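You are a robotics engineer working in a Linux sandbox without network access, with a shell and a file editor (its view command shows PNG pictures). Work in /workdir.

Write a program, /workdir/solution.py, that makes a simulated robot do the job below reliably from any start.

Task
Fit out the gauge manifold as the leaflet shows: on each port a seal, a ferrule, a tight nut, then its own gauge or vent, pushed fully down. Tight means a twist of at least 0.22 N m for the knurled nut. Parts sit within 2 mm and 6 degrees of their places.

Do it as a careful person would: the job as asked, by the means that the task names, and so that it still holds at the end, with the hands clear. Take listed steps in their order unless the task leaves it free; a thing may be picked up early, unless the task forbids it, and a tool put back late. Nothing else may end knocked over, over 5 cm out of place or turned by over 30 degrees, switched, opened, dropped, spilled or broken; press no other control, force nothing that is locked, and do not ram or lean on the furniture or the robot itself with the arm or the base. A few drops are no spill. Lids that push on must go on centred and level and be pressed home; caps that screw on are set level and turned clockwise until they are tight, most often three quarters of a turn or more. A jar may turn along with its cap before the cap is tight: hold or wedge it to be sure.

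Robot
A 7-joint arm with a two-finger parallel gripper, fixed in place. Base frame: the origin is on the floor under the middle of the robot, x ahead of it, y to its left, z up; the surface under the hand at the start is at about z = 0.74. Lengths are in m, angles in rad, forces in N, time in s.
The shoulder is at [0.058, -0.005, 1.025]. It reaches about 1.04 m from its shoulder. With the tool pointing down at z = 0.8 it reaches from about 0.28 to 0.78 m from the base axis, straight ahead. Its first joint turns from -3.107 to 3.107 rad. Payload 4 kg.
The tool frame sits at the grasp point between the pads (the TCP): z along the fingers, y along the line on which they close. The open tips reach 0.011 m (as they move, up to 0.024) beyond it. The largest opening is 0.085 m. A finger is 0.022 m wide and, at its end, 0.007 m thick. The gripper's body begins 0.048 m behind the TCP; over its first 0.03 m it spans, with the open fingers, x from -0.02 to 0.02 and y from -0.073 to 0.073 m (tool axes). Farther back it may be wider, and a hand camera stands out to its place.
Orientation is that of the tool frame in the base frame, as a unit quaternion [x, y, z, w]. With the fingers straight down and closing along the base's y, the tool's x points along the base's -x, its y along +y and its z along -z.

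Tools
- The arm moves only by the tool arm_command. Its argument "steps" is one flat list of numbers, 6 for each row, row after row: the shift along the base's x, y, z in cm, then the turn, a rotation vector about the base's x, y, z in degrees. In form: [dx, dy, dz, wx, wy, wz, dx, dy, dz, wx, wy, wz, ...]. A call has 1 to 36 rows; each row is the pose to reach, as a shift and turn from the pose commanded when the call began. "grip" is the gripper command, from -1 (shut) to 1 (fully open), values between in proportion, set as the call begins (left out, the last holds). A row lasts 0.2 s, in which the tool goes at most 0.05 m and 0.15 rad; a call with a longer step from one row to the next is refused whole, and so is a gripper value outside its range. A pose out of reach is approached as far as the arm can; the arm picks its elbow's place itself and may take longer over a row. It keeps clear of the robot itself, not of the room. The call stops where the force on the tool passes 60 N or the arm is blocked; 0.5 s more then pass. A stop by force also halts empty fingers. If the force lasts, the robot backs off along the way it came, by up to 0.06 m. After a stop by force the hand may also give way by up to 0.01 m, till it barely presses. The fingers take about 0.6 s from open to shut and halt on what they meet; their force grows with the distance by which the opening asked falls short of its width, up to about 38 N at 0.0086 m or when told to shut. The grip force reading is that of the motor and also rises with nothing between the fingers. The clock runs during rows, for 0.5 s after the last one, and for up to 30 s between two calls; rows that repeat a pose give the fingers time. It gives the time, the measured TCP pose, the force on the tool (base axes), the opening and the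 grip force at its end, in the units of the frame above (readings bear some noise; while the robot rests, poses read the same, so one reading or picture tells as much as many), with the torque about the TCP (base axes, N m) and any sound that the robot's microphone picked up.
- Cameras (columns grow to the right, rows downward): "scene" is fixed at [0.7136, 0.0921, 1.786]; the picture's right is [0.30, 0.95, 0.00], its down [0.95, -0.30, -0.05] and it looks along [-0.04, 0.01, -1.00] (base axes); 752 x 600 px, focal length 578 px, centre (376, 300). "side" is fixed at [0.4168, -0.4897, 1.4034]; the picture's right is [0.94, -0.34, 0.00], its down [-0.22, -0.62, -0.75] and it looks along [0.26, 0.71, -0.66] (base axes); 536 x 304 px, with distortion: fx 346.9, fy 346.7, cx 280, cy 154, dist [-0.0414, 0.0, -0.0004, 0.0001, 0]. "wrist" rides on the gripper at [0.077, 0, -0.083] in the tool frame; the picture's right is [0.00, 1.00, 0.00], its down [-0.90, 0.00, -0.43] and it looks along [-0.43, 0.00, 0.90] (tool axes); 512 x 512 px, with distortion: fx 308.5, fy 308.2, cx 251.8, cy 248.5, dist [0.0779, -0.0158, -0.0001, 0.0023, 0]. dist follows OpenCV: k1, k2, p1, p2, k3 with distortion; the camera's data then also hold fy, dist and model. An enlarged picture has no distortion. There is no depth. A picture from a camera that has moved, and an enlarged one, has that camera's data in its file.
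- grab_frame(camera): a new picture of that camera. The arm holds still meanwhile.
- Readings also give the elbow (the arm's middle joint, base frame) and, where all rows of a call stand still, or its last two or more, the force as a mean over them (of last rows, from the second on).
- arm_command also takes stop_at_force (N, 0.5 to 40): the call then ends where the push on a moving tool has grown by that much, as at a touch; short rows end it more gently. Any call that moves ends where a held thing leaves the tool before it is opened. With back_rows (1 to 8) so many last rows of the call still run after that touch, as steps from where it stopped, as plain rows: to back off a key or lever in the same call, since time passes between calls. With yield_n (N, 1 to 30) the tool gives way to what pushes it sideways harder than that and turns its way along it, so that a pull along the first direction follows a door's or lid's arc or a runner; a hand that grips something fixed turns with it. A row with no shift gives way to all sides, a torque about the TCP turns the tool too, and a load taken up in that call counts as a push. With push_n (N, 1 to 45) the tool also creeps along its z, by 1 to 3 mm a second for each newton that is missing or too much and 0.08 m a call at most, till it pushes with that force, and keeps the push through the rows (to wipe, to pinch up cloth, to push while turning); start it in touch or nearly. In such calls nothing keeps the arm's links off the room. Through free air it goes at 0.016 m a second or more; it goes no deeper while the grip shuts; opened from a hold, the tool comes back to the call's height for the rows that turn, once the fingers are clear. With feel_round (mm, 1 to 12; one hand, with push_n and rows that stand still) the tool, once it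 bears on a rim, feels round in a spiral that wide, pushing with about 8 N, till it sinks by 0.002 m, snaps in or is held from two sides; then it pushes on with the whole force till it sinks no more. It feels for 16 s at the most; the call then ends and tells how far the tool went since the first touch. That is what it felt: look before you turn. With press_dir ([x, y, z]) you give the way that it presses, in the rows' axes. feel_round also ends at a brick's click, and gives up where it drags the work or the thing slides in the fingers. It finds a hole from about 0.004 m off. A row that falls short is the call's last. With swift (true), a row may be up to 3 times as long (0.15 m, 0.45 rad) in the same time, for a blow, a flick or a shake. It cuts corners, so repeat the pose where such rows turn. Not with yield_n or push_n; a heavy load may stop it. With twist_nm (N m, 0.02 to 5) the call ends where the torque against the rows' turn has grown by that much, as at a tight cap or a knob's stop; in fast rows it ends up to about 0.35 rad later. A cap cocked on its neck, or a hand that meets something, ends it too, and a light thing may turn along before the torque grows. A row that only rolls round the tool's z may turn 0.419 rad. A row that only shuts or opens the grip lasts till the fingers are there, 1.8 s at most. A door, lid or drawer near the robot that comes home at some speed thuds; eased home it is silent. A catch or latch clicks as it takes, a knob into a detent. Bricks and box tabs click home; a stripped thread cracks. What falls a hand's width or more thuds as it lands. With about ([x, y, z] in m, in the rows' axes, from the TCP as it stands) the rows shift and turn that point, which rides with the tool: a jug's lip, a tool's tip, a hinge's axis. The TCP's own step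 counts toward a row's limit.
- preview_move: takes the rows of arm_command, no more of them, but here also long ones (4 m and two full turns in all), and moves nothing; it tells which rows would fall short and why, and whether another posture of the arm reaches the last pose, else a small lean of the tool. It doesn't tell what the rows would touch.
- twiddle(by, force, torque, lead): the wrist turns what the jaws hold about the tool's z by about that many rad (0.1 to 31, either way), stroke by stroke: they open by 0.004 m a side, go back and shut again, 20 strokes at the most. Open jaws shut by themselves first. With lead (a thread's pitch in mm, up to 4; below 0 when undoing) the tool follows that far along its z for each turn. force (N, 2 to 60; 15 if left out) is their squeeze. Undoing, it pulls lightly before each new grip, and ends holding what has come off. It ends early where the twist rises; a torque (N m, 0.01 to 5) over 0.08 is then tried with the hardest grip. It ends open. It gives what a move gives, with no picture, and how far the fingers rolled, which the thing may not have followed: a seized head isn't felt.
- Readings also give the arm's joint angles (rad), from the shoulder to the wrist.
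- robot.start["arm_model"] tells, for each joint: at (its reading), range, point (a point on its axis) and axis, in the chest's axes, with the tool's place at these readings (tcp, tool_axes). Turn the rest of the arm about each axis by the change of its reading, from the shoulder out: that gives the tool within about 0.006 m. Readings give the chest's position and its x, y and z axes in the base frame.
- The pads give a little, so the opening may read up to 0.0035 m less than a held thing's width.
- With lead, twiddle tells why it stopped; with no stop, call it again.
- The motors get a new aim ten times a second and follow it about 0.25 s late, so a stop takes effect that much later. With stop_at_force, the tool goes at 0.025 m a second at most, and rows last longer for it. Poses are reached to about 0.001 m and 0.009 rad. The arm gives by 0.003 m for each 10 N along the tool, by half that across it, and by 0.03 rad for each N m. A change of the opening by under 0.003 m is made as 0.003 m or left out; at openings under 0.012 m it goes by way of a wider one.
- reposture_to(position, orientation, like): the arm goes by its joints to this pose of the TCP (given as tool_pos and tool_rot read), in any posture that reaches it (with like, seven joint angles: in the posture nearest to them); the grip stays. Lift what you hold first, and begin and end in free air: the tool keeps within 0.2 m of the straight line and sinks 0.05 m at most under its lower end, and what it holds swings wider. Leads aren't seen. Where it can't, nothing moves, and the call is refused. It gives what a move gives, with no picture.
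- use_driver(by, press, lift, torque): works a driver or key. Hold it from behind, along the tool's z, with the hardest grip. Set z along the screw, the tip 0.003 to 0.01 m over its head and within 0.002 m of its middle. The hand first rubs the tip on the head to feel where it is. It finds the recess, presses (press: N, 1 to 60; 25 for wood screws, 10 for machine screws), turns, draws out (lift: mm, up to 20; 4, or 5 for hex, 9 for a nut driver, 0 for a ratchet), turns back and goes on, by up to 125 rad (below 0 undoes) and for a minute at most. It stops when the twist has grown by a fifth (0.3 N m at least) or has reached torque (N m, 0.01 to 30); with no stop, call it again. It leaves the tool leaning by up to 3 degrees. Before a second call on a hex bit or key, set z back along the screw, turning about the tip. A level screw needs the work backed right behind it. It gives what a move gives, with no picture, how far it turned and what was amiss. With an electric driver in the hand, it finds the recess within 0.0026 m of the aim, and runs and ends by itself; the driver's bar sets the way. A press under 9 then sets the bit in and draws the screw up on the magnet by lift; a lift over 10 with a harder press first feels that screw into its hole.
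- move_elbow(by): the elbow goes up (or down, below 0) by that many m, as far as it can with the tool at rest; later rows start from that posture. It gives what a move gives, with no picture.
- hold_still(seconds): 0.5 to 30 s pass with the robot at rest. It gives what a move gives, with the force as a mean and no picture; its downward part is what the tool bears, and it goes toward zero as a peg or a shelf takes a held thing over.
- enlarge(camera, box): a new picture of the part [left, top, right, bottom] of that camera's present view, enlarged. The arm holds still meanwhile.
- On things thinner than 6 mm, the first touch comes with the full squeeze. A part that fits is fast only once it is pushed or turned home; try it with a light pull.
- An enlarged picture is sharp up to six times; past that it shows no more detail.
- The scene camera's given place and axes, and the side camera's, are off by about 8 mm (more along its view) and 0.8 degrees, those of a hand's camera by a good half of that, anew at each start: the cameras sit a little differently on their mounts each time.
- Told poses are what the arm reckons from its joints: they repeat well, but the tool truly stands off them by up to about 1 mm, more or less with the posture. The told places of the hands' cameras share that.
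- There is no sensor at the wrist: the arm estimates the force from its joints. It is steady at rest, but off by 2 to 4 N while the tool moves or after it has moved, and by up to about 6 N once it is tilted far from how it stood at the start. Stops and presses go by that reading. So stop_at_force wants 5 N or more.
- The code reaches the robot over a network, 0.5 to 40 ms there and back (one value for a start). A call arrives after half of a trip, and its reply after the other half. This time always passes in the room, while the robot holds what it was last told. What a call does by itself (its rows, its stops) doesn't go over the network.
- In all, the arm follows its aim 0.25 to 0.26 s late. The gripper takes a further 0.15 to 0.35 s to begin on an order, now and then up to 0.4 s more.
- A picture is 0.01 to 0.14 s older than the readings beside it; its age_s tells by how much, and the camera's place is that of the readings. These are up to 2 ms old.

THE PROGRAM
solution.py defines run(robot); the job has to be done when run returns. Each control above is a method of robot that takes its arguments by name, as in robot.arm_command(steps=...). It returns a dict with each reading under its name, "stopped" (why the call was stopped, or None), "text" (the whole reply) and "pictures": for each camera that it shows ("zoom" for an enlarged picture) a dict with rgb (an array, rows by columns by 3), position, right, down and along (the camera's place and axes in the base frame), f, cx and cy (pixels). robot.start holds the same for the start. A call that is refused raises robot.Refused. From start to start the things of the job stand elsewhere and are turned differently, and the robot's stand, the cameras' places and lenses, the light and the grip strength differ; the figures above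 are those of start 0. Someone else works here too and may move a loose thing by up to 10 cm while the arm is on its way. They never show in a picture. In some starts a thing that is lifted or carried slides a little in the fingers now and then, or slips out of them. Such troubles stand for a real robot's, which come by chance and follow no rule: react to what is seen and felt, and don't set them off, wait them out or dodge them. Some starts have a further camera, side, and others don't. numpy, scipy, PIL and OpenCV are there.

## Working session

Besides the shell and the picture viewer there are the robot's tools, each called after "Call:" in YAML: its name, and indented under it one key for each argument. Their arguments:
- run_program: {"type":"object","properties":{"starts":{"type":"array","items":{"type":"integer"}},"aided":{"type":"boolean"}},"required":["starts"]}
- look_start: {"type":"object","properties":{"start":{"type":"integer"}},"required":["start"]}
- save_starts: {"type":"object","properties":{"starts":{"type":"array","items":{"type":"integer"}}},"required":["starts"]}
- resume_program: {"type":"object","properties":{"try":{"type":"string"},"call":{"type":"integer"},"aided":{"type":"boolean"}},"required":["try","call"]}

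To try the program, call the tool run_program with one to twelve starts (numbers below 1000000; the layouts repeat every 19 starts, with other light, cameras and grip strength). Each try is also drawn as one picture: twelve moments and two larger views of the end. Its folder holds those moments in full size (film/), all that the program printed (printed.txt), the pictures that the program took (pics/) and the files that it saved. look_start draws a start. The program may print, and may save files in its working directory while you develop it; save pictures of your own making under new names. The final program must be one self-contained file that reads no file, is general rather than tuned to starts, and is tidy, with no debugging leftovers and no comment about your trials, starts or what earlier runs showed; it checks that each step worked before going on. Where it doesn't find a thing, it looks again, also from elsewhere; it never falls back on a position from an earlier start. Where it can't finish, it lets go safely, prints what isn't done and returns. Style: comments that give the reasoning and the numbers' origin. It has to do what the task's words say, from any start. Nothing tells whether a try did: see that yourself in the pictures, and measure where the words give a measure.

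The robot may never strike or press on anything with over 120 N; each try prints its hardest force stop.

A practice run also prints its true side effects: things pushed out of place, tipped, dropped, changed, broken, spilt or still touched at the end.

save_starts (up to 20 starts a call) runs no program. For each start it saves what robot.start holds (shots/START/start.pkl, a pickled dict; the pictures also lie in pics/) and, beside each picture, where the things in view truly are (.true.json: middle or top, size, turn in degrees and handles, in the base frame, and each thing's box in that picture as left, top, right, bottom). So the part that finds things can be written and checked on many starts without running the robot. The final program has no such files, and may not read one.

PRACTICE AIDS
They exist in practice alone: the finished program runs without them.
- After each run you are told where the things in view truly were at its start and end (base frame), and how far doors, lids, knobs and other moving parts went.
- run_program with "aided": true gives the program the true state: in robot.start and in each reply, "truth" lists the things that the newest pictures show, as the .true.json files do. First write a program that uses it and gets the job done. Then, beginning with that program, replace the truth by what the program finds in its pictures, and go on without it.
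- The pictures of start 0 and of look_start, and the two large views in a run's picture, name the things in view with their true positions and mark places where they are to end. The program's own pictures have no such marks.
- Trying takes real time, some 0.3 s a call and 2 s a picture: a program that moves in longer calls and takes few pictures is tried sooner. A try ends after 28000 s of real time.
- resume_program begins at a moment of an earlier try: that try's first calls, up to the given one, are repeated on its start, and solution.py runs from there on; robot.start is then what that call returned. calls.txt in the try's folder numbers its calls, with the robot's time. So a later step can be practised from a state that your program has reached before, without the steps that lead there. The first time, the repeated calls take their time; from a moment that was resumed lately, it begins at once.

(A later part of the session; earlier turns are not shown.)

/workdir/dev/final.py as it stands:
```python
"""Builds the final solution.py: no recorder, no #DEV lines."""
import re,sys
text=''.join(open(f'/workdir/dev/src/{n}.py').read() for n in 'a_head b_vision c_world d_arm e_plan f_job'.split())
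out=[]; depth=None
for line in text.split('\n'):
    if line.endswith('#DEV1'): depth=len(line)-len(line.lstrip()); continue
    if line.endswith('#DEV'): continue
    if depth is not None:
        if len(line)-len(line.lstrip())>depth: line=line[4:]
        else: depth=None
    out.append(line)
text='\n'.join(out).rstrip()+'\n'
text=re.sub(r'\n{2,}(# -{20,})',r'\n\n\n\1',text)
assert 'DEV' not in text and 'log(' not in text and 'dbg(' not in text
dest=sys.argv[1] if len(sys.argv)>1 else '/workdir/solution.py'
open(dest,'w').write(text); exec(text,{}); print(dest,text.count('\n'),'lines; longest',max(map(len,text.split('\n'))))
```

```bash
cd /workdir; python3 dev/final.py; python3 dev/unused.py solution.py; python3 -m pyflakes solution.py; cp -r dev/src dev/src_064; cp solution.py dev/solution_064.py; sed -n 226,640p solution.py
```

```text
/workdir/solution.py 1972 lines; longest 120
unused def run
        return self.pose.axis[2] > 0.7


# ------------------------------------------------------------------------------------ vision

MAT_RGB = np.array([68, 130, 142])   # the teal mat in plain light; it serves as the grey card
CLEAR = 1.0                          # edge scores: 1.3 to 6 on a part, up to 0.6 beside it
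SURE = 0.8                           # colour scores: a standing gauge matches a lying one by up to 0.75


class View:
    """A picture and its camera. `mount` corrects the camera's told place: a shift and a turn in
    its own axes. `gain` carries a colour balance over to a picture that shows little mat."""

    def __init__(self, picture, mount=np.zeros(6), gain=None):
        self.f = picture["f"]
        self.centre = np.array([picture["cx"], picture["cy"]]) - 0.5
        self.rgb = np.ascontiguousarray(picture["rgb"])
        u, _, vt = np.linalg.svd(np.array([picture["right"], picture["down"], picture["along"]]).T)
        self.told = Pose(np.array(picture["position"]), u @ vt)
        self.camera = self.told * Pose(mount[:3], turn(mount[3:]))
        self.unseen = np.zeros(self.rgb.shape[:2], np.uint8)
        self.gain = self.balance() if gain is None else gain
        self.shares = {}

    def pixels(self, points):
        q = self.camera.local(points)
        return self.centre + self.f * q[..., :2] / np.maximum(q[..., 2:], MM)

    def on_plane(self, pixel, z):
        ray = self.camera.R @ np.append((np.asarray(pixel) - self.centre) / self.f, 1)
        return self.camera.p + ray * (z - self.camera.p[2]) / min(ray[2], -1e-6)

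    def sample(self, image, points, beyond=0):
        at = self.pixels(points).astype(np.float32)
        rows = at.reshape(-1, at.shape[-2], 2)
        values = cv2.remap(image, rows, None, cv2.INTER_LINEAR, borderValue=beyond)
        return values.reshape(at.shape[:-1] + image.shape[2:])

    def cover(self, corners):
        """Marks what lies behind the convex body with these corners as unseen."""
        at = np.clip(self.pixels(corners), -2e4, 2e4).astype(np.int32)
        cv2.fillConvexPoly(self.unseen, cv2.convexHull(at), 1)
        self.shares.clear()

    def sees(self, points):
        return self.sample(self.unseen, np.atleast_2d(points), beyond=1) == 0

    def overlooks(self, point):
        """At a flatter angle than this, places come out several mm off and standing looks like lying."""
        return unit(self.camera.p - point)[2] > 0.55

    def balance(self):
        h, s, v = cv2.split(cv2.cvtColor(self.rgb.astype(np.float32), cv2.COLOR_RGB2HSV))
        mat = (h > 165) & (h < 205) & (s > 0.3) & (v > 60)
        return MAT_RGB / np.median(self.rgb[mat], 0) if mat.mean() > 0.02 else np.ones(3)

    @cached_property
    def even(self):
        return cv2.GaussianBlur((self.rgb * self.gain).astype(np.float32), (0, 0), 0.6)

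    @cached_property
    def colours(self):
        """The colour class of each pixel, by hue (degrees), saturation and brightness."""
        h, s, v = cv2.split(cv2.cvtColor(self.even, cv2.COLOR_RGB2HSV))
        tinted = (s > 0.3) & (s * v > 20)
        return np.select([tinted & ((h < 14) | (h > 340)), tinted & (h > 22) & (h < 68),
                          tinted & (h > 95) & (h < 168), tinted & (h >= 168) & (h < 207),
                          tinted & (h >= 207) & (h < 245), tinted, v > 118],
                         [RED, YELLOW, GREEN, MAT, BLUE, OTHER, WHITE], DARK).astype(np.uint8)

    def share(self, colour, points):
        """How far the picture has this colour at each point, from 0 to 1."""
        if colour not in self.shares:
            mask = (self.colours == colour) & (self.unseen == 0)
            self.shares[colour] = cv2.GaussianBlur(mask.astype(np.float32), (0, 0), 1.0)
        return self.sample(self.shares[colour], points)

    def amid_mat(self, point):
        """The parts lie on the mat. Beyond it stand other things, which may look like them."""
        return self.share(MAT, point + circle(0.05)).mean() > 0.1

    def blobs(self, colour, z, least):
        """Middles, on the plane at z, of patches of this colour of at least that area (m^2)."""
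        mask = ((self.colours == colour) & (self.unseen == 0)).astype(np.uint8)
        _, _, stats, middles = cv2.connectedComponentsWithStats(mask)
        found = []
        for area, middle in zip(stats[1:, cv2.CC_STAT_AREA], middles[1:]):
            at = self.on_plane(middle, z)
            if area > 8 and least < area * (self.camera.local(at)[2] / self.f) ** 2 < 0.005:
                found.append(at)
        return found

    @cached_property
    def slopes(self):
        """Squared slopes (xx, xy, yy) summed over the colours, so that any contrast is an edge."""
        smooth = cv2.GaussianBlur(self.rgb.astype(np.float32), (0, 0), 1.2)
        gy, gx = np.gradient(smooth, axis=(0, 1))
        return np.stack([(gx * gx).sum(2), (gx * gy).sum(2), (gy * gy).sum(2)], 2)


def best_fit(score, points, pose, pivot, ways, finest=1 / 8):
    """Moves `points` of a body at `pose` to where `score` is highest; gives that pose and score.

    `ways` lists (shift, turn about pivot, count): a step and how many of them are tried either
    way. The best of that grid is then polished with ever smaller steps."""
    steps = np.array([np.append(shift, rotvec) for shift, rotvec, _ in ways])
    arms = (pose(points) - pivot).astype(np.float32)

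    def best_of(trials):
        scores = []
        for chunk in np.array_split(trials @ steps, 1 + len(trials) * len(points) // 300000):
            turned = arms @ turn(chunk[:, 3:]).transpose(0, 2, 1)
            scores.append(score(turned + pivot + chunk[:, None, :3]))
        scores = np.concatenate(scores)
        return trials[scores.argmax()], scores.max()

    x, value = best_of(lattice(*[range(-count, count + 1) for _, _, count in ways]))
    around, size = lattice(*[(0, -1, 1)] * len(ways)), 0.5
    for _ in range(40):
        better, value = best_of(x + size * around)
        size /= 2 if np.array_equal(better, x) else 1
        x = better
        if size < finest:
            break
    return pose.turned((x @ steps)[3:], pivot).shifted((x @ steps)[:3]), value


def slide(direction, step, count):
    return direction * step, np.zeros(3), count


def swing(axis, step, count):
    return np.zeros(3), axis * step, count


def fit_colours(views, pattern, pose, pivot, ways):
    """Fits a pattern, a list of (points, colour, weight); the score is a mean over the views."""
    ends = np.cumsum([len(points) for points, _, _ in pattern])

    def score(trials):
        groups = np.split(trials, ends[:-1], axis=1)
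        return sum(weight * view.share(colour, group).mean(1) for view in views
                   for group, (_, colour, weight) in zip(groups, pattern)) / len(views)

    return best_fit(score, np.vstack([points for points, _, _ in pattern]), pose, pivot, ways)


def fit_edges(view, edges, pose, pivot, ways):
    """Fits edges, given as points and directions. An edge scores by the root of the slope across
    it less that along it: strong contrasts don't dominate, and texture counts for nothing."""
    points, directions = edges
    seen = view.sees(pose(points))
    if seen.sum() < 30:
        return pose, 0.0
    points, directions = points[seen], directions[seen]
    tx, ty = unit(view.pixels(pose(points + directions * MM)) - view.pixels(pose(points))).T
    across = np.stack([ty * ty, -2 * tx * ty, tx * tx], 1).astype(np.float32)
    along = np.stack([tx * tx, 2 * tx * ty, ty * ty], 1).astype(np.float32)

    def score(trials):
        slopes = view.sample(view.slopes, trials)
        root = [np.sqrt(np.sqrt(np.abs(np.einsum("knc,nc->kn", slopes, w)))) for w in (across, along)]
        return (root[0] - root[1]).mean(1)

    return best_fit(score, points, pose, pivot, ways, finest=1 / 32)


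def fit_shape(view, shape, pose, ways, stretch=1.0):
    """Fits a part's edges; which of them show is settled anew once it is nearly found."""
    for these in (ways, [(shift, rotvec, 1) for shift, rotvec, _ in ways]):
        points, directions = shape.edges(pose.local(view.camera.p) / stretch)
        pose, score = fit_edges(view, (points * stretch, directions * stretch), pose, pose(points.mean(0)), these)
    return pose, score


def sight_lines(view, point):
    """Two directions across the line of sight to a point, and the one along it."""
    ray = unit(point - view.camera.p)
    up = unit(np.cross(view.camera.R[:, 0], ray))
    return np.cross(ray, up), up, ray


def sideways(step, count):
    return [slide(EAST, step, count), slide(NORTH, step, count)]


def frame_points(half_x, half_y, z, step=8):
    """Points round a rectangle; the arguments are in mm."""
    xs, ys = (np.linspace(-h, h, 2 + int(2 * h / step)) for h in (half_x, half_y))
    return np.vstack([lattice(xs, [-half_y, half_y], [z]), lattice([-half_x, half_x], ys, [z])]) * MM


def on_leaflet(points):
    return points[:, :1] * EAST + points[:, 1:2] * LEAFLET_SLOPE + 0.15 * LEAFLET_SLOPE


# Each pattern has its colour just inside the body's rim, and lacks it just outside.
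MANIFOLD_LOOK = [(frame_points(151, 19, 56), WHITE, 1), (frame_points(159, 27, 56), WHITE, -1),
                 (lattice([-179, -173], [-10, 0, 10], [52]) * MM, YELLOW, 0.3),
                 (lattice([-110, -88, 88, 110], [-58, -45, 45, 58], [6]) * MM, DARK, 0.3)]
RACK_LOOK = [(frame_points(61, 61, 30, 12), DARK, 0.5), (frame_points(25, 25, 30, 12), DARK, 0.5),
             (frame_points(69, 69, 30, 12), DARK, -0.6), (frame_points(85, 85, 0, 16), MAT, 0.3)]
BOARD_LOOK = [(frame_points(51, 51, 3, 12), WHITE, 0.6), (frame_points(10, 10, 3), WHITE, 0.4),
              (frame_points(59, 59, 3, 12), WHITE, -0.6), (frame_points(66, 66, 0, 16), MAT, 0.3)]
LEAFLET_LOOK = [(on_leaflet(frame_points(208, 146, 0, 16)), WHITE, 0.5),
                (on_leaflet(frame_points(218, 156, 0, 16)), WHITE, -0.3),
                (on_leaflet(lattice([-260, -240, -225, -216, 216, 225, 240, 260],
                                    [-140, -110, -80, -50], [0]) * MM), WHITE, -0.3),
                (on_leaflet(lattice(np.linspace(-200, 200, 21), [-144, -130], [0]) * MM), WHITE, 0.5),
                (lattice(np.linspace(-200, 200, 21), [-5, -15], [0]) * MM, MAT, 0.4)]


def on_table(step, count, turn_step, turn_count):
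    return sideways(step, count) + [swing(UP, turn_step, turn_count)]


def find_manifold(view, table):
    """Tries the bar at every heading from each yellow patch that could be its end cap."""
    fits = [fit_colours([view], MANIFOLD_LOOK, Pose.level(cap - END_CAP), cap,
                        on_table(5 * MM, 1, 3 * DEG, 60))
            for cap in view.blobs(YELLOW, table + END_CAP[2], 100e-6) if 0.25 < gap(cap, 0) < 1.1]
    pose, score = max(fits, key=lambda fit: fit[1], default=(None, 0))
    return pose if score > 0.85 else None


def find_square(views, look, near):
    """The rack or the seals' board, within 0.2 m of `near`."""
    pose, _ = fit_colours(views, look, near, near.p, on_table(12 * MM, 17, 15 * DEG, 3))
    return fit_colours(views, look, pose, pose.p, on_table(3 * MM, 2, 3 * DEG, 3))


def fit_ridges(view, board):
    """The board is square; only the edges of its ridges tell which way round it lies."""
    points = lattice(np.linspace(-44, 44, 45), [-35.5, -24.5, 24.5, 35.5], [RIDGE_TOP / MM]) * MM
    fits = [fit_edges(view, (points, np.tile(EAST, (len(points), 1))), board.turned(UP * quarter, board.p),
                      board.p, on_table(MM, 4, 1.5 * DEG, 3)) for quarter in (0, np.pi / 2)]
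    return max(fits, key=lambda fit: fit[1])


def follow_square(view, look, pose):
    """Where the rack or the board is now. It is sought anew only if its old place is in view and bare."""
    if not view.overlooks(pose.p):
        return pose
    if view.share(MAT, pose(frame_points(45, 45, 0))).mean() < 0.1:
        nearby, score = fit_colours([view], look, pose, pose.p, on_table(3 * MM, 2, 3 * DEG, 1))
        return nearby if score > 1 and gap(nearby.p, pose.p) > 3 * MM else pose
    moved, score = find_square([view], look, pose)
    return moved if score > 0.8 else pose


def find_leaflet(views, near):
    return fit_colours(views, LEAFLET_LOOK, near, near.p, on_table(14 * MM, 12, 4 * DEG, 9))


def ring_contrast(view, shape):
    """An image in which this kind of ring is brighter than its hole and than its surroundings,
    and the difference that counts as full."""
    r, g, b = cv2.split(view.even)
    if shape is FERRULE:
        return np.maximum((r + g) / 2 - b, -10), 40   # else black on teal would pass for brass
    if shape is NUT:
        return np.minimum(r, b), 45
    return -(g + b) / 2, 35


def find_rings(view, shape, foot_z, around, reach, least):
    """Level rings within `reach` of `around`, as (score, foot), the best first. The score is the
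    share of 16 spokes along which the ring stands out, so a partly hidden one still counts."""
    step = 1.25 * MM
    count = int(reach / step) + 24
    ticks = np.arange(-count, count + 1) * step
    plane = lattice(around[0] + ticks, around[1] + ticks, [foot_z + shape.height])
    plane = plane.reshape(len(ticks), len(ticks), 3)
    image, full = ring_contrast(view, shape)
    flat = view.sample(np.where(view.unseen > 0, np.float32("nan"), image), plane, beyond=np.nan)
    inner, outer = shape.outline[:, 0].min(), shape.radius

    def at(offset):
        i, j = 24 + np.round(offset[:2] / step).astype(int)
        return flat[i:i + len(ticks) - 48, j:j + len(ticks) - 48]

    score = 0
    for spoke in circle(1, n=16):
        beside = np.maximum(at(spoke * (inner - 3.5 * MM)), at(spoke * (outer + 3.5 * MM)))
        score = score + np.nan_to_num(np.clip((at(spoke * (inner + outer) / 2) - beside) / full, -0.5, 1.5))
    score = cv2.GaussianBlur(score / 16, (0, 0), 0.7)
    found = []
    while score.max() > least and len(found) < 8:
        i, j = np.unravel_index(score.argmax(), score.shape)
        found.append((score[i, j], plane[i + 24, j + 24] - UP * shape.height))
        cv2.circle(score, (int(j), int(i)), int(1.6 * outer / step), 0, -1)
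    return found


def gauge_look(shape, pose, camera):
    """The colour pattern of a gauge: its faces, and a rim round them that lacks its colours. Small
    faces weigh by the root of their size, as it is they that tell standing from lying."""
    eye, up = pose.local(camera), pose.R[2]
    faces, rim = {}, []
    for (r0, z0), (r1, z1), finish in shape.stretches():
        length = np.hypot(r1 - r0, z1 - z0)
        count = max(1, round(length / (4 * MM)))
        for share in (np.arange(count) + 0.5) / count if finish != OTHER else ():
            r = r0 + share * (r1 - r0)
            ring = circle(r, z0 + share * (z1 - z0), max(5, int(1.5 * r / MM)))
            normal = (unit(ring * [1, 1, 0]) * (z1 - z0) - UP * (r1 - r0)) / length
            sight = unit(eye - ring)
            facing = np.sum(normal * sight, 1)
            shows = (facing > 0.35) & ~shape.hides(ring, eye)
            if finish in SHINE:
                shows &= (2 * facing[:, None] * normal - sight) @ up > 0.4
            else:
                rim += [ring + 3.5 * MM * normal, ring + 7 * MM * normal]
            faces.setdefault(SHINE.get(finish, finish), []).extend(ring[shows])
    faces = {colour: np.array(points) for colour, points in faces.items() if len(points) > 2}
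    rim = np.vstack(rim)
    rim = rim[~shape.hides(rim, eye) & ~shape.hides(rim, 2 * rim - eye)]
    rim = rim[::1 + len(rim) // 120]
    total = sum(np.sqrt(len(points)) for points in faces.values())
    return ([(points[::1 + len(points) // 90], colour, np.sqrt(len(points)) / total)
             for colour, points in faces.items()]
            + [(rim, colour, -1.0) for colour in {PAINT[shape], max(faces, key=lambda c: len(faces[c]))}])


def resting(shape, middle, table, lying_towards=None):
    """The pose of a gauge whose head is over `middle`: on its stem, or with its head that way."""
    if lying_towards is None:
        return Pose.level([middle[0], middle[1], table])
    # The vent's knob is too short to lie on, so it rests on knob and stem, head 6 degrees up.
    pitch = 84 * DEG if shape is VENT else 90 * DEG
    R = turn(UP * lying_towards) @ turn(NORTH * pitch)
    return Pose(np.append(middle[:2], table + shape.radius) - R[:, 2] * shape.grip_at, R)


def fit_gauge(view, shape, pose, step, count):
    ways = sideways(step, count) if pose.axis[2] > 0.7 else on_table(step, count, 8 * DEG, 1)
    return fit_colours([view], gauge_look(shape, pose, view.camera.p), pose, pose(UP * shape.grip_at), ways)


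def find_gauge(view, shape, table, allowed):
    """Tries the gauge standing and lying at each patch of its colour; gives (pose, score). Of a
    gauge that is partly hidden, one can't tell whether it stands or lies."""
    def heads(colour, height, least):
        return [head for head in view.blobs(colour, table + height, least)
                if allowed(head) and view.overlooks(head) and view.sees(head + circle(shape.radius + 8 * MM)).all()]

    fits = [fit_gauge(view, shape, resting(shape, head, table), 4 * MM, 5)
            for colour in ([GREEN, DARK] if shape is THERMOCOUPLE else [PAINT[shape]])   # its top is black
            for head in heads(colour, shape.grip_at, 150e-6)]
    fits += [fit_gauge(view, shape, resting(shape, head, table, towards), 5 * MM, 3)
             for head in heads(PAINT[shape], shape.radius, 300e-6) for towards in np.arange(12) * 30 * DEG]
    pose, score = max(fits, key=lambda fit: fit[1], default=(None, 0))
    if score < 0.3 or view.sees(part_corners(shape, pose)).mean() < 0.85:
        return None, 0
    return fit_gauge(view, shape, pose, 2 * MM, 1)


def upended(view, pose):
    """Whether a nut there shows its open side."""
    up, down = (fit_shape(view, shape, pose, sideways(0.6 * MM, 10))[1] for shape in (NUT, UPENDED_NUT))
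    return down > max(up, CLEAR)


def ring_patches(view, shape):
    """The rectangle round each whole patch of such a ring's colour: its middle, and half of each side."""
    red, green, blue = cv2.split(view.even)
    if shape is FERRULE:
        mask = view.colours == YELLOW
    elif shape is NUT:   # darker grey is shadow
        mask = np.isin(view.colours, (WHITE, DARK)) & (green > 60)
    else:   # the seal's brown, about (60, 41, 34), shows only in enlargements
        mask = (red > 1.15 * green) & (red < 2.4 * green) & (blue > 0.6 * green) & (green < 90)
        mask = cv2.medianBlur(mask.astype(np.uint8), 5) > 0
    mask &= cv2.dilate(view.unseen, np.ones((5, 5), np.uint8)) == 0
    contours, _ = cv2.findContours(mask.astype(np.uint8), cv2.RETR_LIST, cv2.CHAIN_APPROX_SIMPLE)
    boxes = [cv2.boxPoints(cv2.minAreaRect(contour)) for contour in contours
             if cv2.contourArea(contour, True) < -25 and 0 < contour.min() and contour.max() < len(mask) - 1]
    return [(box.mean(0), (box[1] - box[0]) / 2, (box[2] - box[1]) / 2) for box in boxes]


def find_on_port(view, shape, home):
    """The pose of such a part on the port, at or near `home`, or None. The rims of a port pass for
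    a part's edges, so its colour has to show first; a nut is known by hiding the brass."""
    if shape in GAUGES:   # one that has caught on the seal stands 14 mm high
        pose, score = fit_gauge(view, shape, home.shifted(UP * 7 * MM), 2 * MM, 3)
        return fit_shape(view, shape, pose, sideways(0.8 * MM, 4) + [slide(UP, 2 * MM, 4)])[0] if score > 0.5 else None
    if shape is NUT:
        pose, score = fit_shape(view, shape, home, sideways(0.6 * MM, 14))
        brass = view.share(YELLOW, pose(circle(12.5 * MM, NUT.height))).mean()
        return pose if score > CLEAR and brass < 0.2 else None
    if shape is SEAL:   # black against the steel rim: all round the ledge and not in the bore, if it lies flat
        green, middle = view.even[..., 1], home(UP * SEAL.grip_at)
        rim = np.median(view.sample(green, middle + circle(15.6 * MM, 5 * MM)))
        ledge, bore = (view.sample(green, middle + circle(r * MM)) < 0.45 * rim for r in (12, 7.5))
        if ledge.mean() > 0.95 and bore.mean() < 0.05:
            return home
        return home.shifted(UP * 6 * MM) if ledge.mean() + bore.mean() > 0.1 else None
    rings = find_rings(view, shape, home.p[2], home.p, 0.016, 0.6)
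    return fit_shape(view, shape, Pose.level(rings[0][1]), sideways(0.4 * MM, 4))[0] if rings else None


# ------------------------------------------------------------------------------------- bench

def block(pose, centre, half, top, rounding=0.0, owner=None):
    """An obstacle as seen from above: a rectangle with rounded corners, solid from `top` down.
    `centre` and `half` (mm) are in the frame `pose`; `top` (mm) is over its origin."""
    x, y, _ = pose(np.append(centre, 0) * MM)
    return (x, y, pose.yaw, half[0] * MM, half[1] * MM, rounding * MM, pose.p[2] + top * MM), owner


def box_corners(pose, low, high):
    return pose(lattice(*zip(low, high)) * MM)
python3.13: No module named pyflakes
```

```bash
cd /workdir; sed -n 640,1085p solution.py
```

```text
def part_corners(shape, pose):
    return pose(np.vstack([circle(r + MM, z, 12) for r, z in shape.outline]))


class Bench:
    """What is known of the table: the furniture, the loose parts and what each port holds."""

    def __init__(self, manifold):
        self.manifold = manifold
        self.ports = list(manifold(PORT_FEET))
        self.rack = self.board = self.leaflet = None
        self.spots = np.empty((0, 3))   # places on the mat, in easy reach, where a part could be set aside
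        self.things = []
        self.fitted = [[] for _ in PORT_FEET]

    @property
    def table(self):
        return self.manifold.p[2]

    def loose(self, shape):
        return [thing for thing in self.things if thing.shape is shape]

    def wanted(self, shape):
        """How many parts of this kind are not yet on the manifold."""
        return (len(self.ports) if shape in RINGS else 1) - sum(shape in f for f in self.fitted)

    def missing(self):
        """The kind of each part that is neither on the manifold nor known to lie somewhere."""
        return [shape for shape in GAUGES + RINGS for _ in range(self.wanted(shape) - len(self.loose(shape)))]

    def part_blocks(self, thing):
        """Gauges stand on thin stems and fall at a touch, so they get 3 mm more room."""
        shape, pose = thing.shape, thing.pose
        size, tall = shape.radius / MM, shape.height / MM
        if shape in RINGS:
            return [block(pose, (0, 0), (0, 0), 2 * size if thing.askew else tall, size, thing)]
        if thing.upright:
            shoulder = max(z for r, z in shape.outline if r > 0.012) / MM
            return [block(pose, (0, 0), (0, 0), shoulder + 3, size + 3, thing),
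                    block(pose, (0, 0), (0, 0), tall + 3, 10, thing)]
        along = Pose.level([*pose.p[:2], self.table], heading(pose.axis))
        return [block(along, (21, 0), (21, 10), size + 11, 1, thing),
                block(along, ((tall + 42) / 2, 0), ((tall - 42) / 2, size), 2 * size, 1, thing)]

    def blocks(self):
        """All obstacles, each with the loose thing or the port that it belongs to, if any."""
        m = self.manifold
        found = [block(m, (0, 0), (155, 22.5), BAR_TOP / MM), block(m, (-169, 0), (14, 22.5), 56)]
        for x in (-99, 99):   # the brackets, and their bolt heads
            found += [block(m, (x, 0), (16, 64), 6), block(m, (x, 0), (0, 53), 12, 6)]
        for i, (foot, fitted) in enumerate(zip(self.ports, self.fitted)):
            at, top = Pose.level(foot), (35, 20.5) if NUT in fitted else (27 if FERRULE in fitted else 20, 17)
            found.append(block(at, (0, 0), (0, 0), *top, owner=i))
            found += [b for shape in fitted if shape in GAUGES
                      for b in ((row, i) for row, _ in self.part_blocks(Thing(shape, at)))]
        if self.rack:
            found.append(block(self.rack, (0, 0), (65, 65), 32, 2))
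        if self.board:
            found.append(block(self.board, (0, 0), (55, 55), 6, 1))
            found += [block(self.board, (0, y), (46, 6), 15, owner=self.board) for y in (-30, 30)]
        if self.leaflet:   # its slope as a flight of steps, with 12 mm to spare: it stands loose
            for y, z in np.linspace(0, 300, 16)[1:, None] * LEAFLET_SLOPE[1:]:
                found.append(block(self.leaflet, (0, y + 15), (215, 22), z + 5, 12))
        return found + [b for thing in self.things for b in self.part_blocks(thing)]

    def clearance(self, points, radii=0.0, ignore=()):
        """The least distance of spheres (..., n, 3) from the obstacles; below 0 they overlap."""
        rows = np.array([row for row, owner in self.blocks() if owner is None or owner not in ignore], np.float32)
        points = points.astype(np.float32)
        least = np.full(points.shape[:-2], np.inf)
        low, high = (f(points.reshape(-1, 3), 0) for f in (np.min, np.max))
        for x, y, yaw, half_x, half_y, rounding, top in rows:
            size = np.hypot(half_x, half_y) + rounding + np.max(radii) + 0.03
            if top < low[2] - np.max(radii) - 0.03 or np.any(np.maximum(low[:2] - (x, y), (x, y) - high[:2]) > size):
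                continue
            dx, dy = points[..., 0] - x, points[..., 1] - y
            u = np.abs(dx * np.cos(yaw) + dy * np.sin(yaw)) - half_x
            v = np.abs(dy * np.cos(yaw) - dx * np.sin(yaw)) - half_y
            side = np.hypot(np.maximum(u, 0), np.maximum(v, 0)) + np.minimum(np.maximum(u, v), 0) - rounding
            over = points[..., 2] - top
            distance = np.hypot(np.maximum(side, 0), np.maximum(over, 0)) + np.minimum(np.maximum(side, over), 0)
            least = np.minimum(least, (distance - radii).min(-1))
        return least

    def in_sight(self, thing, eye):
        """Whether most of the part's top shows from there."""
        rim = thing.pose(circle(thing.shape.radius, thing.shape.height, 12))
        lines = rim[:, None] + (eye - rim)[:, None] * np.linspace(0.03, 1, 40)[:, None]
        return np.mean(self.clearance(lines, ignore=[thing]) > 0) > 0.8

    def may_hold_part(self, point, on_bar=False):
        """On or hard by the mat, off the manifold and this side of the leaflet."""
        x, y, _ = self.manifold.local(point)
        over_bar = -0.19 < x < 0.16 and abs(y) < 0.028
        if abs(x) > MAT_END + 0.05 or not -0.35 < y < MAT_FRONT + 0.03 or (over_bar and not on_bar):
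            return False
        if self.leaflet is None:
            return True
        x, y, _ = self.leaflet.local(point)
        return y < 0 or (abs(x) > 0.22 and y < 0.12)

    def free_seats(self, shape, lying=False):
        """The roomiest places for setting a part aside; lying, for each of four ways that it may point."""
        chosen, level = [], self.table + MM * (shape is SEAL)   # the tips stand out under a seal
        for way in np.array([180, 90, -90, 0]) * DEG if lying else [None]:
            seats = [resting(shape, spot, level, bearing(spot) + way if lying else None) for spot in self.spots]
            rooms = self.clearance(np.array([part_corners(shape, seat) for seat in seats])) if seats else []
            apart = []
            for i in np.argsort(rooms)[::-1]:
                if rooms[i] > 15 * MM and all(gap(seats[i].p, other.p) > 0.07 for other in apart):
                    apart.append(seats[i])
            chosen += enumerate(apart[:4])
        return [seat for _, seat in sorted(chosen, key=lambda ranked: ranked[0])]

    def cover_furniture(self, view, like=None):
        """Covers all of it, or only what could pass for that kind of ring."""
        grey = like in (None, NUT)
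        view.cover(box_corners(self.manifold, (-184, -21, 14), (-166, 21, 56)))
        for foot, fitted in zip(self.ports, self.fitted):
            if grey or like in fitted:
                radius, top = (21, 31) if grey else (16, 27)
                view.cover(foot + np.vstack([circle(radius * MM, z * MM, 12) for z in (10, top)]))
            for shape in set(fitted) & set(GAUGES):
                view.cover(part_corners(shape, Pose.level(foot)))
        if grey:
            view.cover(box_corners(self.manifold, (-184, -23, 0), (156, 23, 55)))
        if grey and self.rack:
            view.cover(box_corners(self.rack, (-67, -67, 0), (67, 67, 31)))
        if like is NUT:
            for x, y in lattice([-99, 99], [-1, 1]):
                view.cover(box_corners(self.manifold, (x - 17, y * 24, 0), (x + 17, y * 65, 8)))
            if self.board:
                view.cover(box_corners(self.board, (-57, -57, 0), (57, 57, 7)))
        if self.leaflet:
            face = self.leaflet(on_leaflet(frame_points(215, 152, 0, 10)))
            face = face[view.camera.local(face)[:, 2] > 0.02]
            if len(face):
                view.cover(face)

    def on_board(self, point):
        return self.board is not None and np.abs(self.board.local(point)[:2]).max() < 0.05

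    def spot(self, view):
        """The loose parts in a picture."""
        found = []
        view.cover(box_corners(self.manifold, (-184, -21, 14), (-168, 21, 55)))   # the cap is as yellow as the vent
        for shape in GAUGES:
            if self.wanted(shape):
                pose, score = find_gauge(view, shape, self.table, self.may_hold_part)
                # A gauge scores 0.63 to 0.9, and a ferrule up to 0.6 as the vent's knob.
                if score > (0.68 if shape is VENT else 0.55) and view.amid_mat(pose.p):
                    found.append(Thing(shape, pose, score))
        self.cover_furniture(view)
        for thing in found:
            view.cover(part_corners(thing.shape, thing.pose))
        centre = view.on_plane(np.array(view.rgb.shape[1::-1]) / 2, self.table)
        reach = min(0.55, np.linalg.norm(centre - view.camera.p) * max(view.rgb.shape) / 2 / view.f * 1.2)
        # Nuts stand out best, and a ferrule's shadow can pass for a seal: hence order and limits.
        for shape, least in ((NUT, 0.8), (FERRULE, 0.55), (SEAL, 0.8)):
            if not self.wanted(shape):
                continue
            rings = [ring for ring in find_rings(view, shape, self.table, centre, reach, least)
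                     if not self.on_board(ring[1]) and view.amid_mat(ring[1])]
            if shape is SEAL:   # holes and shadows are dark rings too, so it has to lie on bare mat
                rings = [ring for ring in rings if view.share(MAT, ring[1] + circle(0.02)).mean() > 0.4]
                if self.board:
                    rings += [ring for ring in find_rings(view, shape, self.table + RIDGE_TOP, self.board.p, 0.06, 0.6)
                              if self.on_board(ring[1])]
            found += [Thing(shape, Pose.level(foot), score) for score, foot in rings
                      if view.overlooks(foot) and self.may_hold_part(foot)
                      and all(gap(foot, other.middle) > 0.02 for other in found if other.shape in RINGS)]
        for thing in found:   # a seal beside the ridges is not as high as it was taken to be
            if thing.shape is SEAL and self.on_board(thing.middle):
                thing.askew = abs(abs(self.board.local(thing.middle)[1]) - RIDGE_Y) > 8 * MM
        return found

    def glimpses(self, view):
        """Missing gauges whose paint shows in a picture that has been taken in, as if they stood there."""
        return [Thing(shape, resting(shape, view.on_plane(view.pixels(point), self.table + shape.grip_at), self.table))
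                for shape in GAUGES if shape in self.missing()
                for point in view.blobs(PAINT[shape], self.table + shape.radius, 150e-6)
                if self.may_hold_part(point) and view.amid_mat(point)
                and all(gap(point, thing.middle) > 0.02 for thing in self.things)]

    def strays(self, view, shape):
        """Patches of a ring's colour and size in an enlargement that nothing known accounts for."""
        self.cover_furniture(view, like=shape)
        for thing in self.things:
            if shape is not SEAL or thing.shape in (SEAL, THERMAL):   # red in the shade is brown
                view.cover(part_corners(thing.shape, thing.pose))
        found = []
        for pixel, *sides in ring_patches(view, shape):
            # It rests on the first thing that the line of sight meets.
            line = np.linspace(view.camera.p, view.on_plane(pixel, self.table), 300)
            z = line[np.append(self.clearance(line[:-1, None], ignore=self.things) < 0, True).argmax(), 2]
            middle = view.on_plane(pixel, z + shape.radius / 2)
            halves = [view.on_plane(pixel + side, middle[2]) - middle for side in sides]
            short, long = sorted(halves, key=np.linalg.norm)
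            narrow, wide = np.linalg.norm([short, long], axis=1)
            right_size = abs(wide / shape.radius - 1) < 0.24 and narrow > 0.3 * shape.height
            on_mat = shape is not NUT or view.share(MAT, middle + circle(0.03)).mean() > 0.3   # much else is grey
            if right_size and on_mat and self.may_hold_part(middle, on_bar=True):
                pose = Pose.level([*middle[:2], z], heading(long))
                found.append(Thing(shape, pose, askew=True, steep=narrow < 0.8 * wide))
        return found

    def update(self, view):
        """Takes in a picture. A part is struck off only where bare mat or board shows in its place."""
        self.rack = self.rack and follow_square(view, RACK_LOOK, self.rack)
        self.board = self.board and follow_square(view, BOARD_LOOK, self.board)
        found = self.spot(view)
        gone = [old for old in self.things if view.overlooks(old.middle) and view.share(
            WHITE if self.on_board(old.middle) else MAT,
            old.pose(circle(0.85 * old.shape.radius, old.shape.grip_at, 16))).mean() > 0.85]
        doubted = [old for old in self.things if old.askew]
        self.things = [thing for thing in self.things if thing not in gone]
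        for new in found:
            new.askew |= any(old.shape is new.shape and gap(new.middle, old.middle) < 0.02 for old in doubted)
            twins = [old for old in self.loose(new.shape) if new.shape in GAUGES or gap(new.middle, old.middle) < 0.02]
            for old in twins:
                if gap(new.middle, old.middle) < 0.02 and new.upright == old.upright:
                    new.score = max(new.score, old.score)
            if all(new.score > 0.9 * old.score for old in twins):
                self.things = [thing for thing in self.things if thing not in twins] + [new]
        for old in gone:   # a ring that has not turned up elsewhere may be standing there on its side
            if old.shape in RINGS and old.shape in self.missing():
                self.things.append(replace(old, askew=True))


# --------------------------------------------------------------------------------------- arm

# From the arm's model: the shoulder on the first joint's axis, the two links, and the hand.
SHOULDER = np.array([0.06, 0.0, 1.025])
UPPER_ARM, FOREARM, HAND = 0.421, 0.314, 0.31
STRETCH = 0.722                # shoulder to wrist; 0.735 would be a straight elbow
FULL_OPENING = 0.085
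CAMERA = np.array([0.077, 0.0, -0.083])
CAMERA_AXIS = np.array([-0.43, 0.0, 0.903])
FINGERS_DOWN = np.diag([1.0, -1.0, -1.0])


def attitude(yaw, tilt=0.0):
    """Tool axes. `yaw` is the heading of the camera's side, and `tilt` swings the fingers from
    straight down towards that side."""
    return Rotation.from_euler("ZY", [yaw, -tilt]).as_matrix() @ FINGERS_DOWN


def bearing(point):
    return heading(point - SHOULDER)


def wrist_of(pose):
    """The middle of the wrist, from the shoulder."""
    return pose.p - HAND * pose.axis - SHOULDER


def posture(pose):
    """Joint angles with the elbow straight over the line from shoulder to wrist. Rows never flip
    the wrist, so it is always taken as bent the same way."""
    wrist = wrist_of(pose)
    length = np.clip(np.linalg.norm(wrist), 0.2, STRETCH)
    lift = (np.arctan2(gap(wrist, 0), wrist[2])
            - np.arccos((UPPER_ARM**2 + length**2 - FOREARM**2) / (2 * UPPER_ARM * length)))
    bend = np.arccos((length**2 - UPPER_ARM**2 - FOREARM**2) / (2 * UPPER_ARM * FOREARM))
    M = Rotation.from_euler("ZY", [heading(wrist), lift + bend]).as_matrix().T @ pose.R
    pitch = np.arccos(np.clip(M[2, 2], -1, 1))
    return np.array([heading(wrist), lift, 0, bend, -heading(M[:, 2]), pitch, heading(M[2])])


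def strain(pose):
    """A cost for a pose's posture; infinite out of reach, near a joint's stop (3.05 for those that
    roll, 2.04 for the wrist's bend) or near a straight wrist, where the elbow swings about."""
    wrist = wrist_of(pose)
    if not 0.29 < np.linalg.norm(wrist) <= STRETCH or gap(wrist, 0) < 0.2:
        return np.inf
    roll, bend, spin = np.abs(posture(pose)[4:])
    if roll > 2.3 or spin > 2.6 or not 0.3 < bend < 1.9:
        return np.inf
    return 0.04 * roll**2 + 0.07 * spin**2 + 3 * max(0, 0.6 - bend)


def tip_length(width):
    """How far the tips stand beyond the TCP. The fingers swing on 57.5 mm links, and a touch on
    the table at a known opening gave the offset."""
    return np.sqrt(0.0575**2 - (width / 2 - 0.0055) ** 2) - 0.0337


def finger_points(width, side):
    """A finger's pad and its joints in the tool's frame, as two convex bodies."""
    y, tip = width / 2 / MM, tip_length(width) / MM
    across = np.linspace(-11, 11, 5)
    pad = np.vstack([lattice(across, [y, y + 7], [tip]), lattice(across, [y + 13], tip - np.arange(6, 37, 6)),
                     lattice([-11, 11], [y], tip - np.arange(6, 37, 6))])
    joints = np.vstack([lattice([-14, 0, 14], [y + out], [tip - back])
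                        for out, back in ((2, 38), (12, 37), (22, 38), (32, 47), (32, 58), (2, 58))])
    return pad * [1, side, 1] * MM, joints * [1, side, 1] * MM


def link_points(side):
    """The links that carry a finger."""
    return np.vstack([lattice([-20, 20], [side * y], [-z]) for y, z in
                      ((7, 48), (21, 48), (35, 44), (50, 48), (62, 54), (72, 62))]) * MM


def hand_bodies(width):
    """What the hand camera sees of the hand, as convex bodies in the tool's frame."""
    bodies = [lattice([-24, 24], [-50, 50], [-58, -70]) * MM]
    for side in (-1, 1):
        pad, joints = finger_points(width, side)
        bodies += [pad, np.vstack([joints, link_points(side)[4:]])]
    return bodies


def hand_spheres(width):
    """The whole hand as spheres in the tool's frame, measured in pictures of it and by touch."""
    points = np.vstack([*finger_points(width, 1), *finger_points(width, -1), link_points(1), link_points(-1),
                        lattice([-56, -42], [-17, 0, 17], [-83, -110]) * MM])   # a housing opposite the camera
    bulk = np.array([(0, 0, -z, 39) for z in range(112, 290, 25)]          # body and wrist
                    + [(0, 0, -310, 56), (0, -52, -82, 22), (0, 52, -82, 22)]
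                    + [(80, 0, -100, 25), (50, 0, -115, 17), (52, -24, -152, 31), (52, 24, -152, 31)]) * MM  # cameras
    return np.vstack([points, bulk[:, :3]]), np.append(np.zeros(len(points)), bulk[:, 3])


def between(a, b, share):
    """A pose on the way from a to b. The wrist swings round the shoulder, which keeps it within
    reach, and its joints turn evenly, which keeps them off their stops."""
    ends = [np.array([gap(wrist_of(pose), 0), pose.p[2], *posture(pose)]) for pose in (a, b)]
    out, z, swing_angle, lift, _, bend, roll, pitch, spin = (1 - share) * ends[0] + share * ends[1]
    R = (Rotation.from_euler("ZY", [swing_angle, lift + bend])
         * Rotation.from_euler("ZYZ", [-roll, pitch, np.pi - spin])).as_matrix()
    p = SHOULDER + out * np.array([np.cos(swing_angle), np.sin(swing_angle), 0]) + HAND * R[:, 2]
    return Pose(np.array([p[0], p[1], z]), R)


def straight(a, b, share):
    rotvec = Rotation.from_matrix(b.R @ a.R.T).as_rotvec()
    return Pose(a.p + share * (b.p - a.p), turn(share * rotvec) @ a.R)


def rows_between(a, b, way, step=0.04):
    """Poses from a to b, at most `step` and 0.125 rad apart, with a gentle start and end."""
    shares = np.linspace(0, 1, 25)
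    poses = [way(a, b, share) for share in shares]
    rows = np.cumsum([0] + [max(np.linalg.norm(q.p - p.p) / step, 1e-6,
                                Rotation.from_matrix(q.R @ p.R.T).magnitude() / 0.125)
                            for p, q in zip(poses, poses[1:])])
    count = int(np.ceil(rows[-1]))
    paces = np.ones(count) if count < 2 else np.array([0.4, *np.ones(count - 1), 0.6 if count > 2 else 0.7])
    return [way(a, b, share) for share in np.interp(np.cumsum(paces) / paces.sum() * rows[-1], rows, shares)]


class Arm:
    """The robot's calls in terms of poses; keeps the latest readings and the camera's correction."""

    def __init__(self, robot):
        self.robot = robot
        self.mount = np.zeros(6)
        self.gain = None
        self.note(robot.start)

    def note(self, reply, aim=None, pressing=False):
        """Rows count from the commanded pose. The measured one trails it by up to 1.5 mm for a while,
        and by more in a push; so the aim is kept, and only eased towards the reading, lest an offset persist."""
        self.pose = Pose(np.array(reply["tool_pos"]), Rotation.from_quat(reply["tool_rot"]).as_matrix())
        self.width = reply["width"]
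        self.joints = np.array(reply["joint angles"])
        kept = aim and not reply["stopped"] and np.linalg.norm(aim.p - self.pose.p) < (10 if pressing else 2.5) * MM
        self.aim = straight(aim, self.pose, 0.2) if kept else self.pose
        return reply["stopped"]

    def steps(self, poses):
        return [float(x) for pose in poses for x in
                (*(pose.p - self.aim.p) * 100,
                 *Rotation.from_matrix(pose.R @ self.aim.R.T).as_rotvec(degrees=True))]

    def follow(self, poses, **options):
        """Runs through the poses and rests at the last; gives the reason if it was stopped."""
        poses = poses + poses[-1:]
        for first in range(0, len(poses), 36):
            rows = poses[first:first + 36]
            reply = self.robot.arm_command(steps=self.steps(rows), **options)
            stopped = self.note(reply, rows[-1], pressing="stop_at_force" in options)
            if stopped or np.linalg.norm(rows[-1].p - self.pose.p) > 15 * MM:
                return stopped or "the arm fell short"

    def feel_round(self, reach, force):
        """Feels in a spiral for the hole under the held part, and pushes it in."""
        self.note(self.robot.arm_command(steps=[0] * 12, feel_round=reach / MM, push_n=force, press_dir=[0, 0, -1]))

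    def move(self, goal, step=0.04, **options):
        return self.follow(rows_between(self.pose, goal, straight, step), **options)

    @staticmethod
    def grip_value(width):
        return float(np.clip(2 * width / FULL_OPENING - 1, -1, 1))

    def grip(self, width):
        """Drives the fingers to this opening; gives the opening that they reach."""
        self.note(self.robot.arm_command(steps=[0] * 6, grip=self.grip_value(width)), self.aim, pressing=True)
        return self.width

    def reposture(self, pose):
        self.note(self.robot.reposture_to(position=pose.p.tolist(), like=posture(pose).tolist(),
                                          orientation=Rotation.from_matrix(pose.R).as_quat().tolist()))

    def picture(self, u, v, size):
        """The square of the hand camera's view that reaches `size` pixels each way from (u, v)."""
        left, top = int(u - size), int(v - size)
        reply = self.robot.enlarge(camera="wrist", box=[left, top, left + int(2 * size), top + int(2 * size)])
        view = View(reply["pictures"]["zoom"], self.mount, self.gain if size < 256 else None)
        self.gain = view.gain
        for body in hand_bodies(self.width + 2 * MM):
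            view.cover(self.pose(body))
        return view

    def look(self, at=None, half=None):
        """The whole view, or the square of that half-width about a point."""
        if at is None:
            return self.picture(256, 256, 256)
        seen = self.pose.local(at) - CAMERA
        depth = max(seen @ CAMERA_AXIS, 0.03)
        size = np.clip(308.5 * half / depth, 43, 255)   # sharp up to six times
        u, v = 308.5 * np.array([seen[1], seen @ np.cross(CAMERA_AXIS, NORTH)]) / depth + (252, 248)
        return self.picture(*np.clip([u, v], size, 512 - size), size)

    def tiles(self):
        """The view ahead of the hand in enlargements, which overlap by more than a ring's width."""
        return [self.picture(u, v, 100) for u, v in lattice([100, 256, 412], [100, 256])]


def camera_pose(target, distance, yaw, tilt):
    """The tool's pose that has `target` in the middle of the hand camera's picture."""
    R = attitude(yaw, tilt)
    return Pose(target - R @ (CAMERA + distance * CAMERA_AXIS), R)


# ---------------------------------------------------------------------------------- planning

CRUISE = 0.125                 # over the table; the tallest loose gauge stands 0.110
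# The fingers' angle to a part's axis, the likeliest first; from 90 on, they suit only what lies.
TILTS = np.array([0, 10, 20, -10, 30, -20, 40, -30, 50, 58, -40, 65, 72, -50, -58,
                  90, -90, -72, 105, -105, 120, -120, 135, -135]) * DEG
SPINS = np.arange(36) * 10 * DEG
STROKE_STEP = 5                # degrees
LIFTING_REACH = 0.87           # the shoulder can't lift the heaviest gauge from 0.92 m, and barely from 0.9
```

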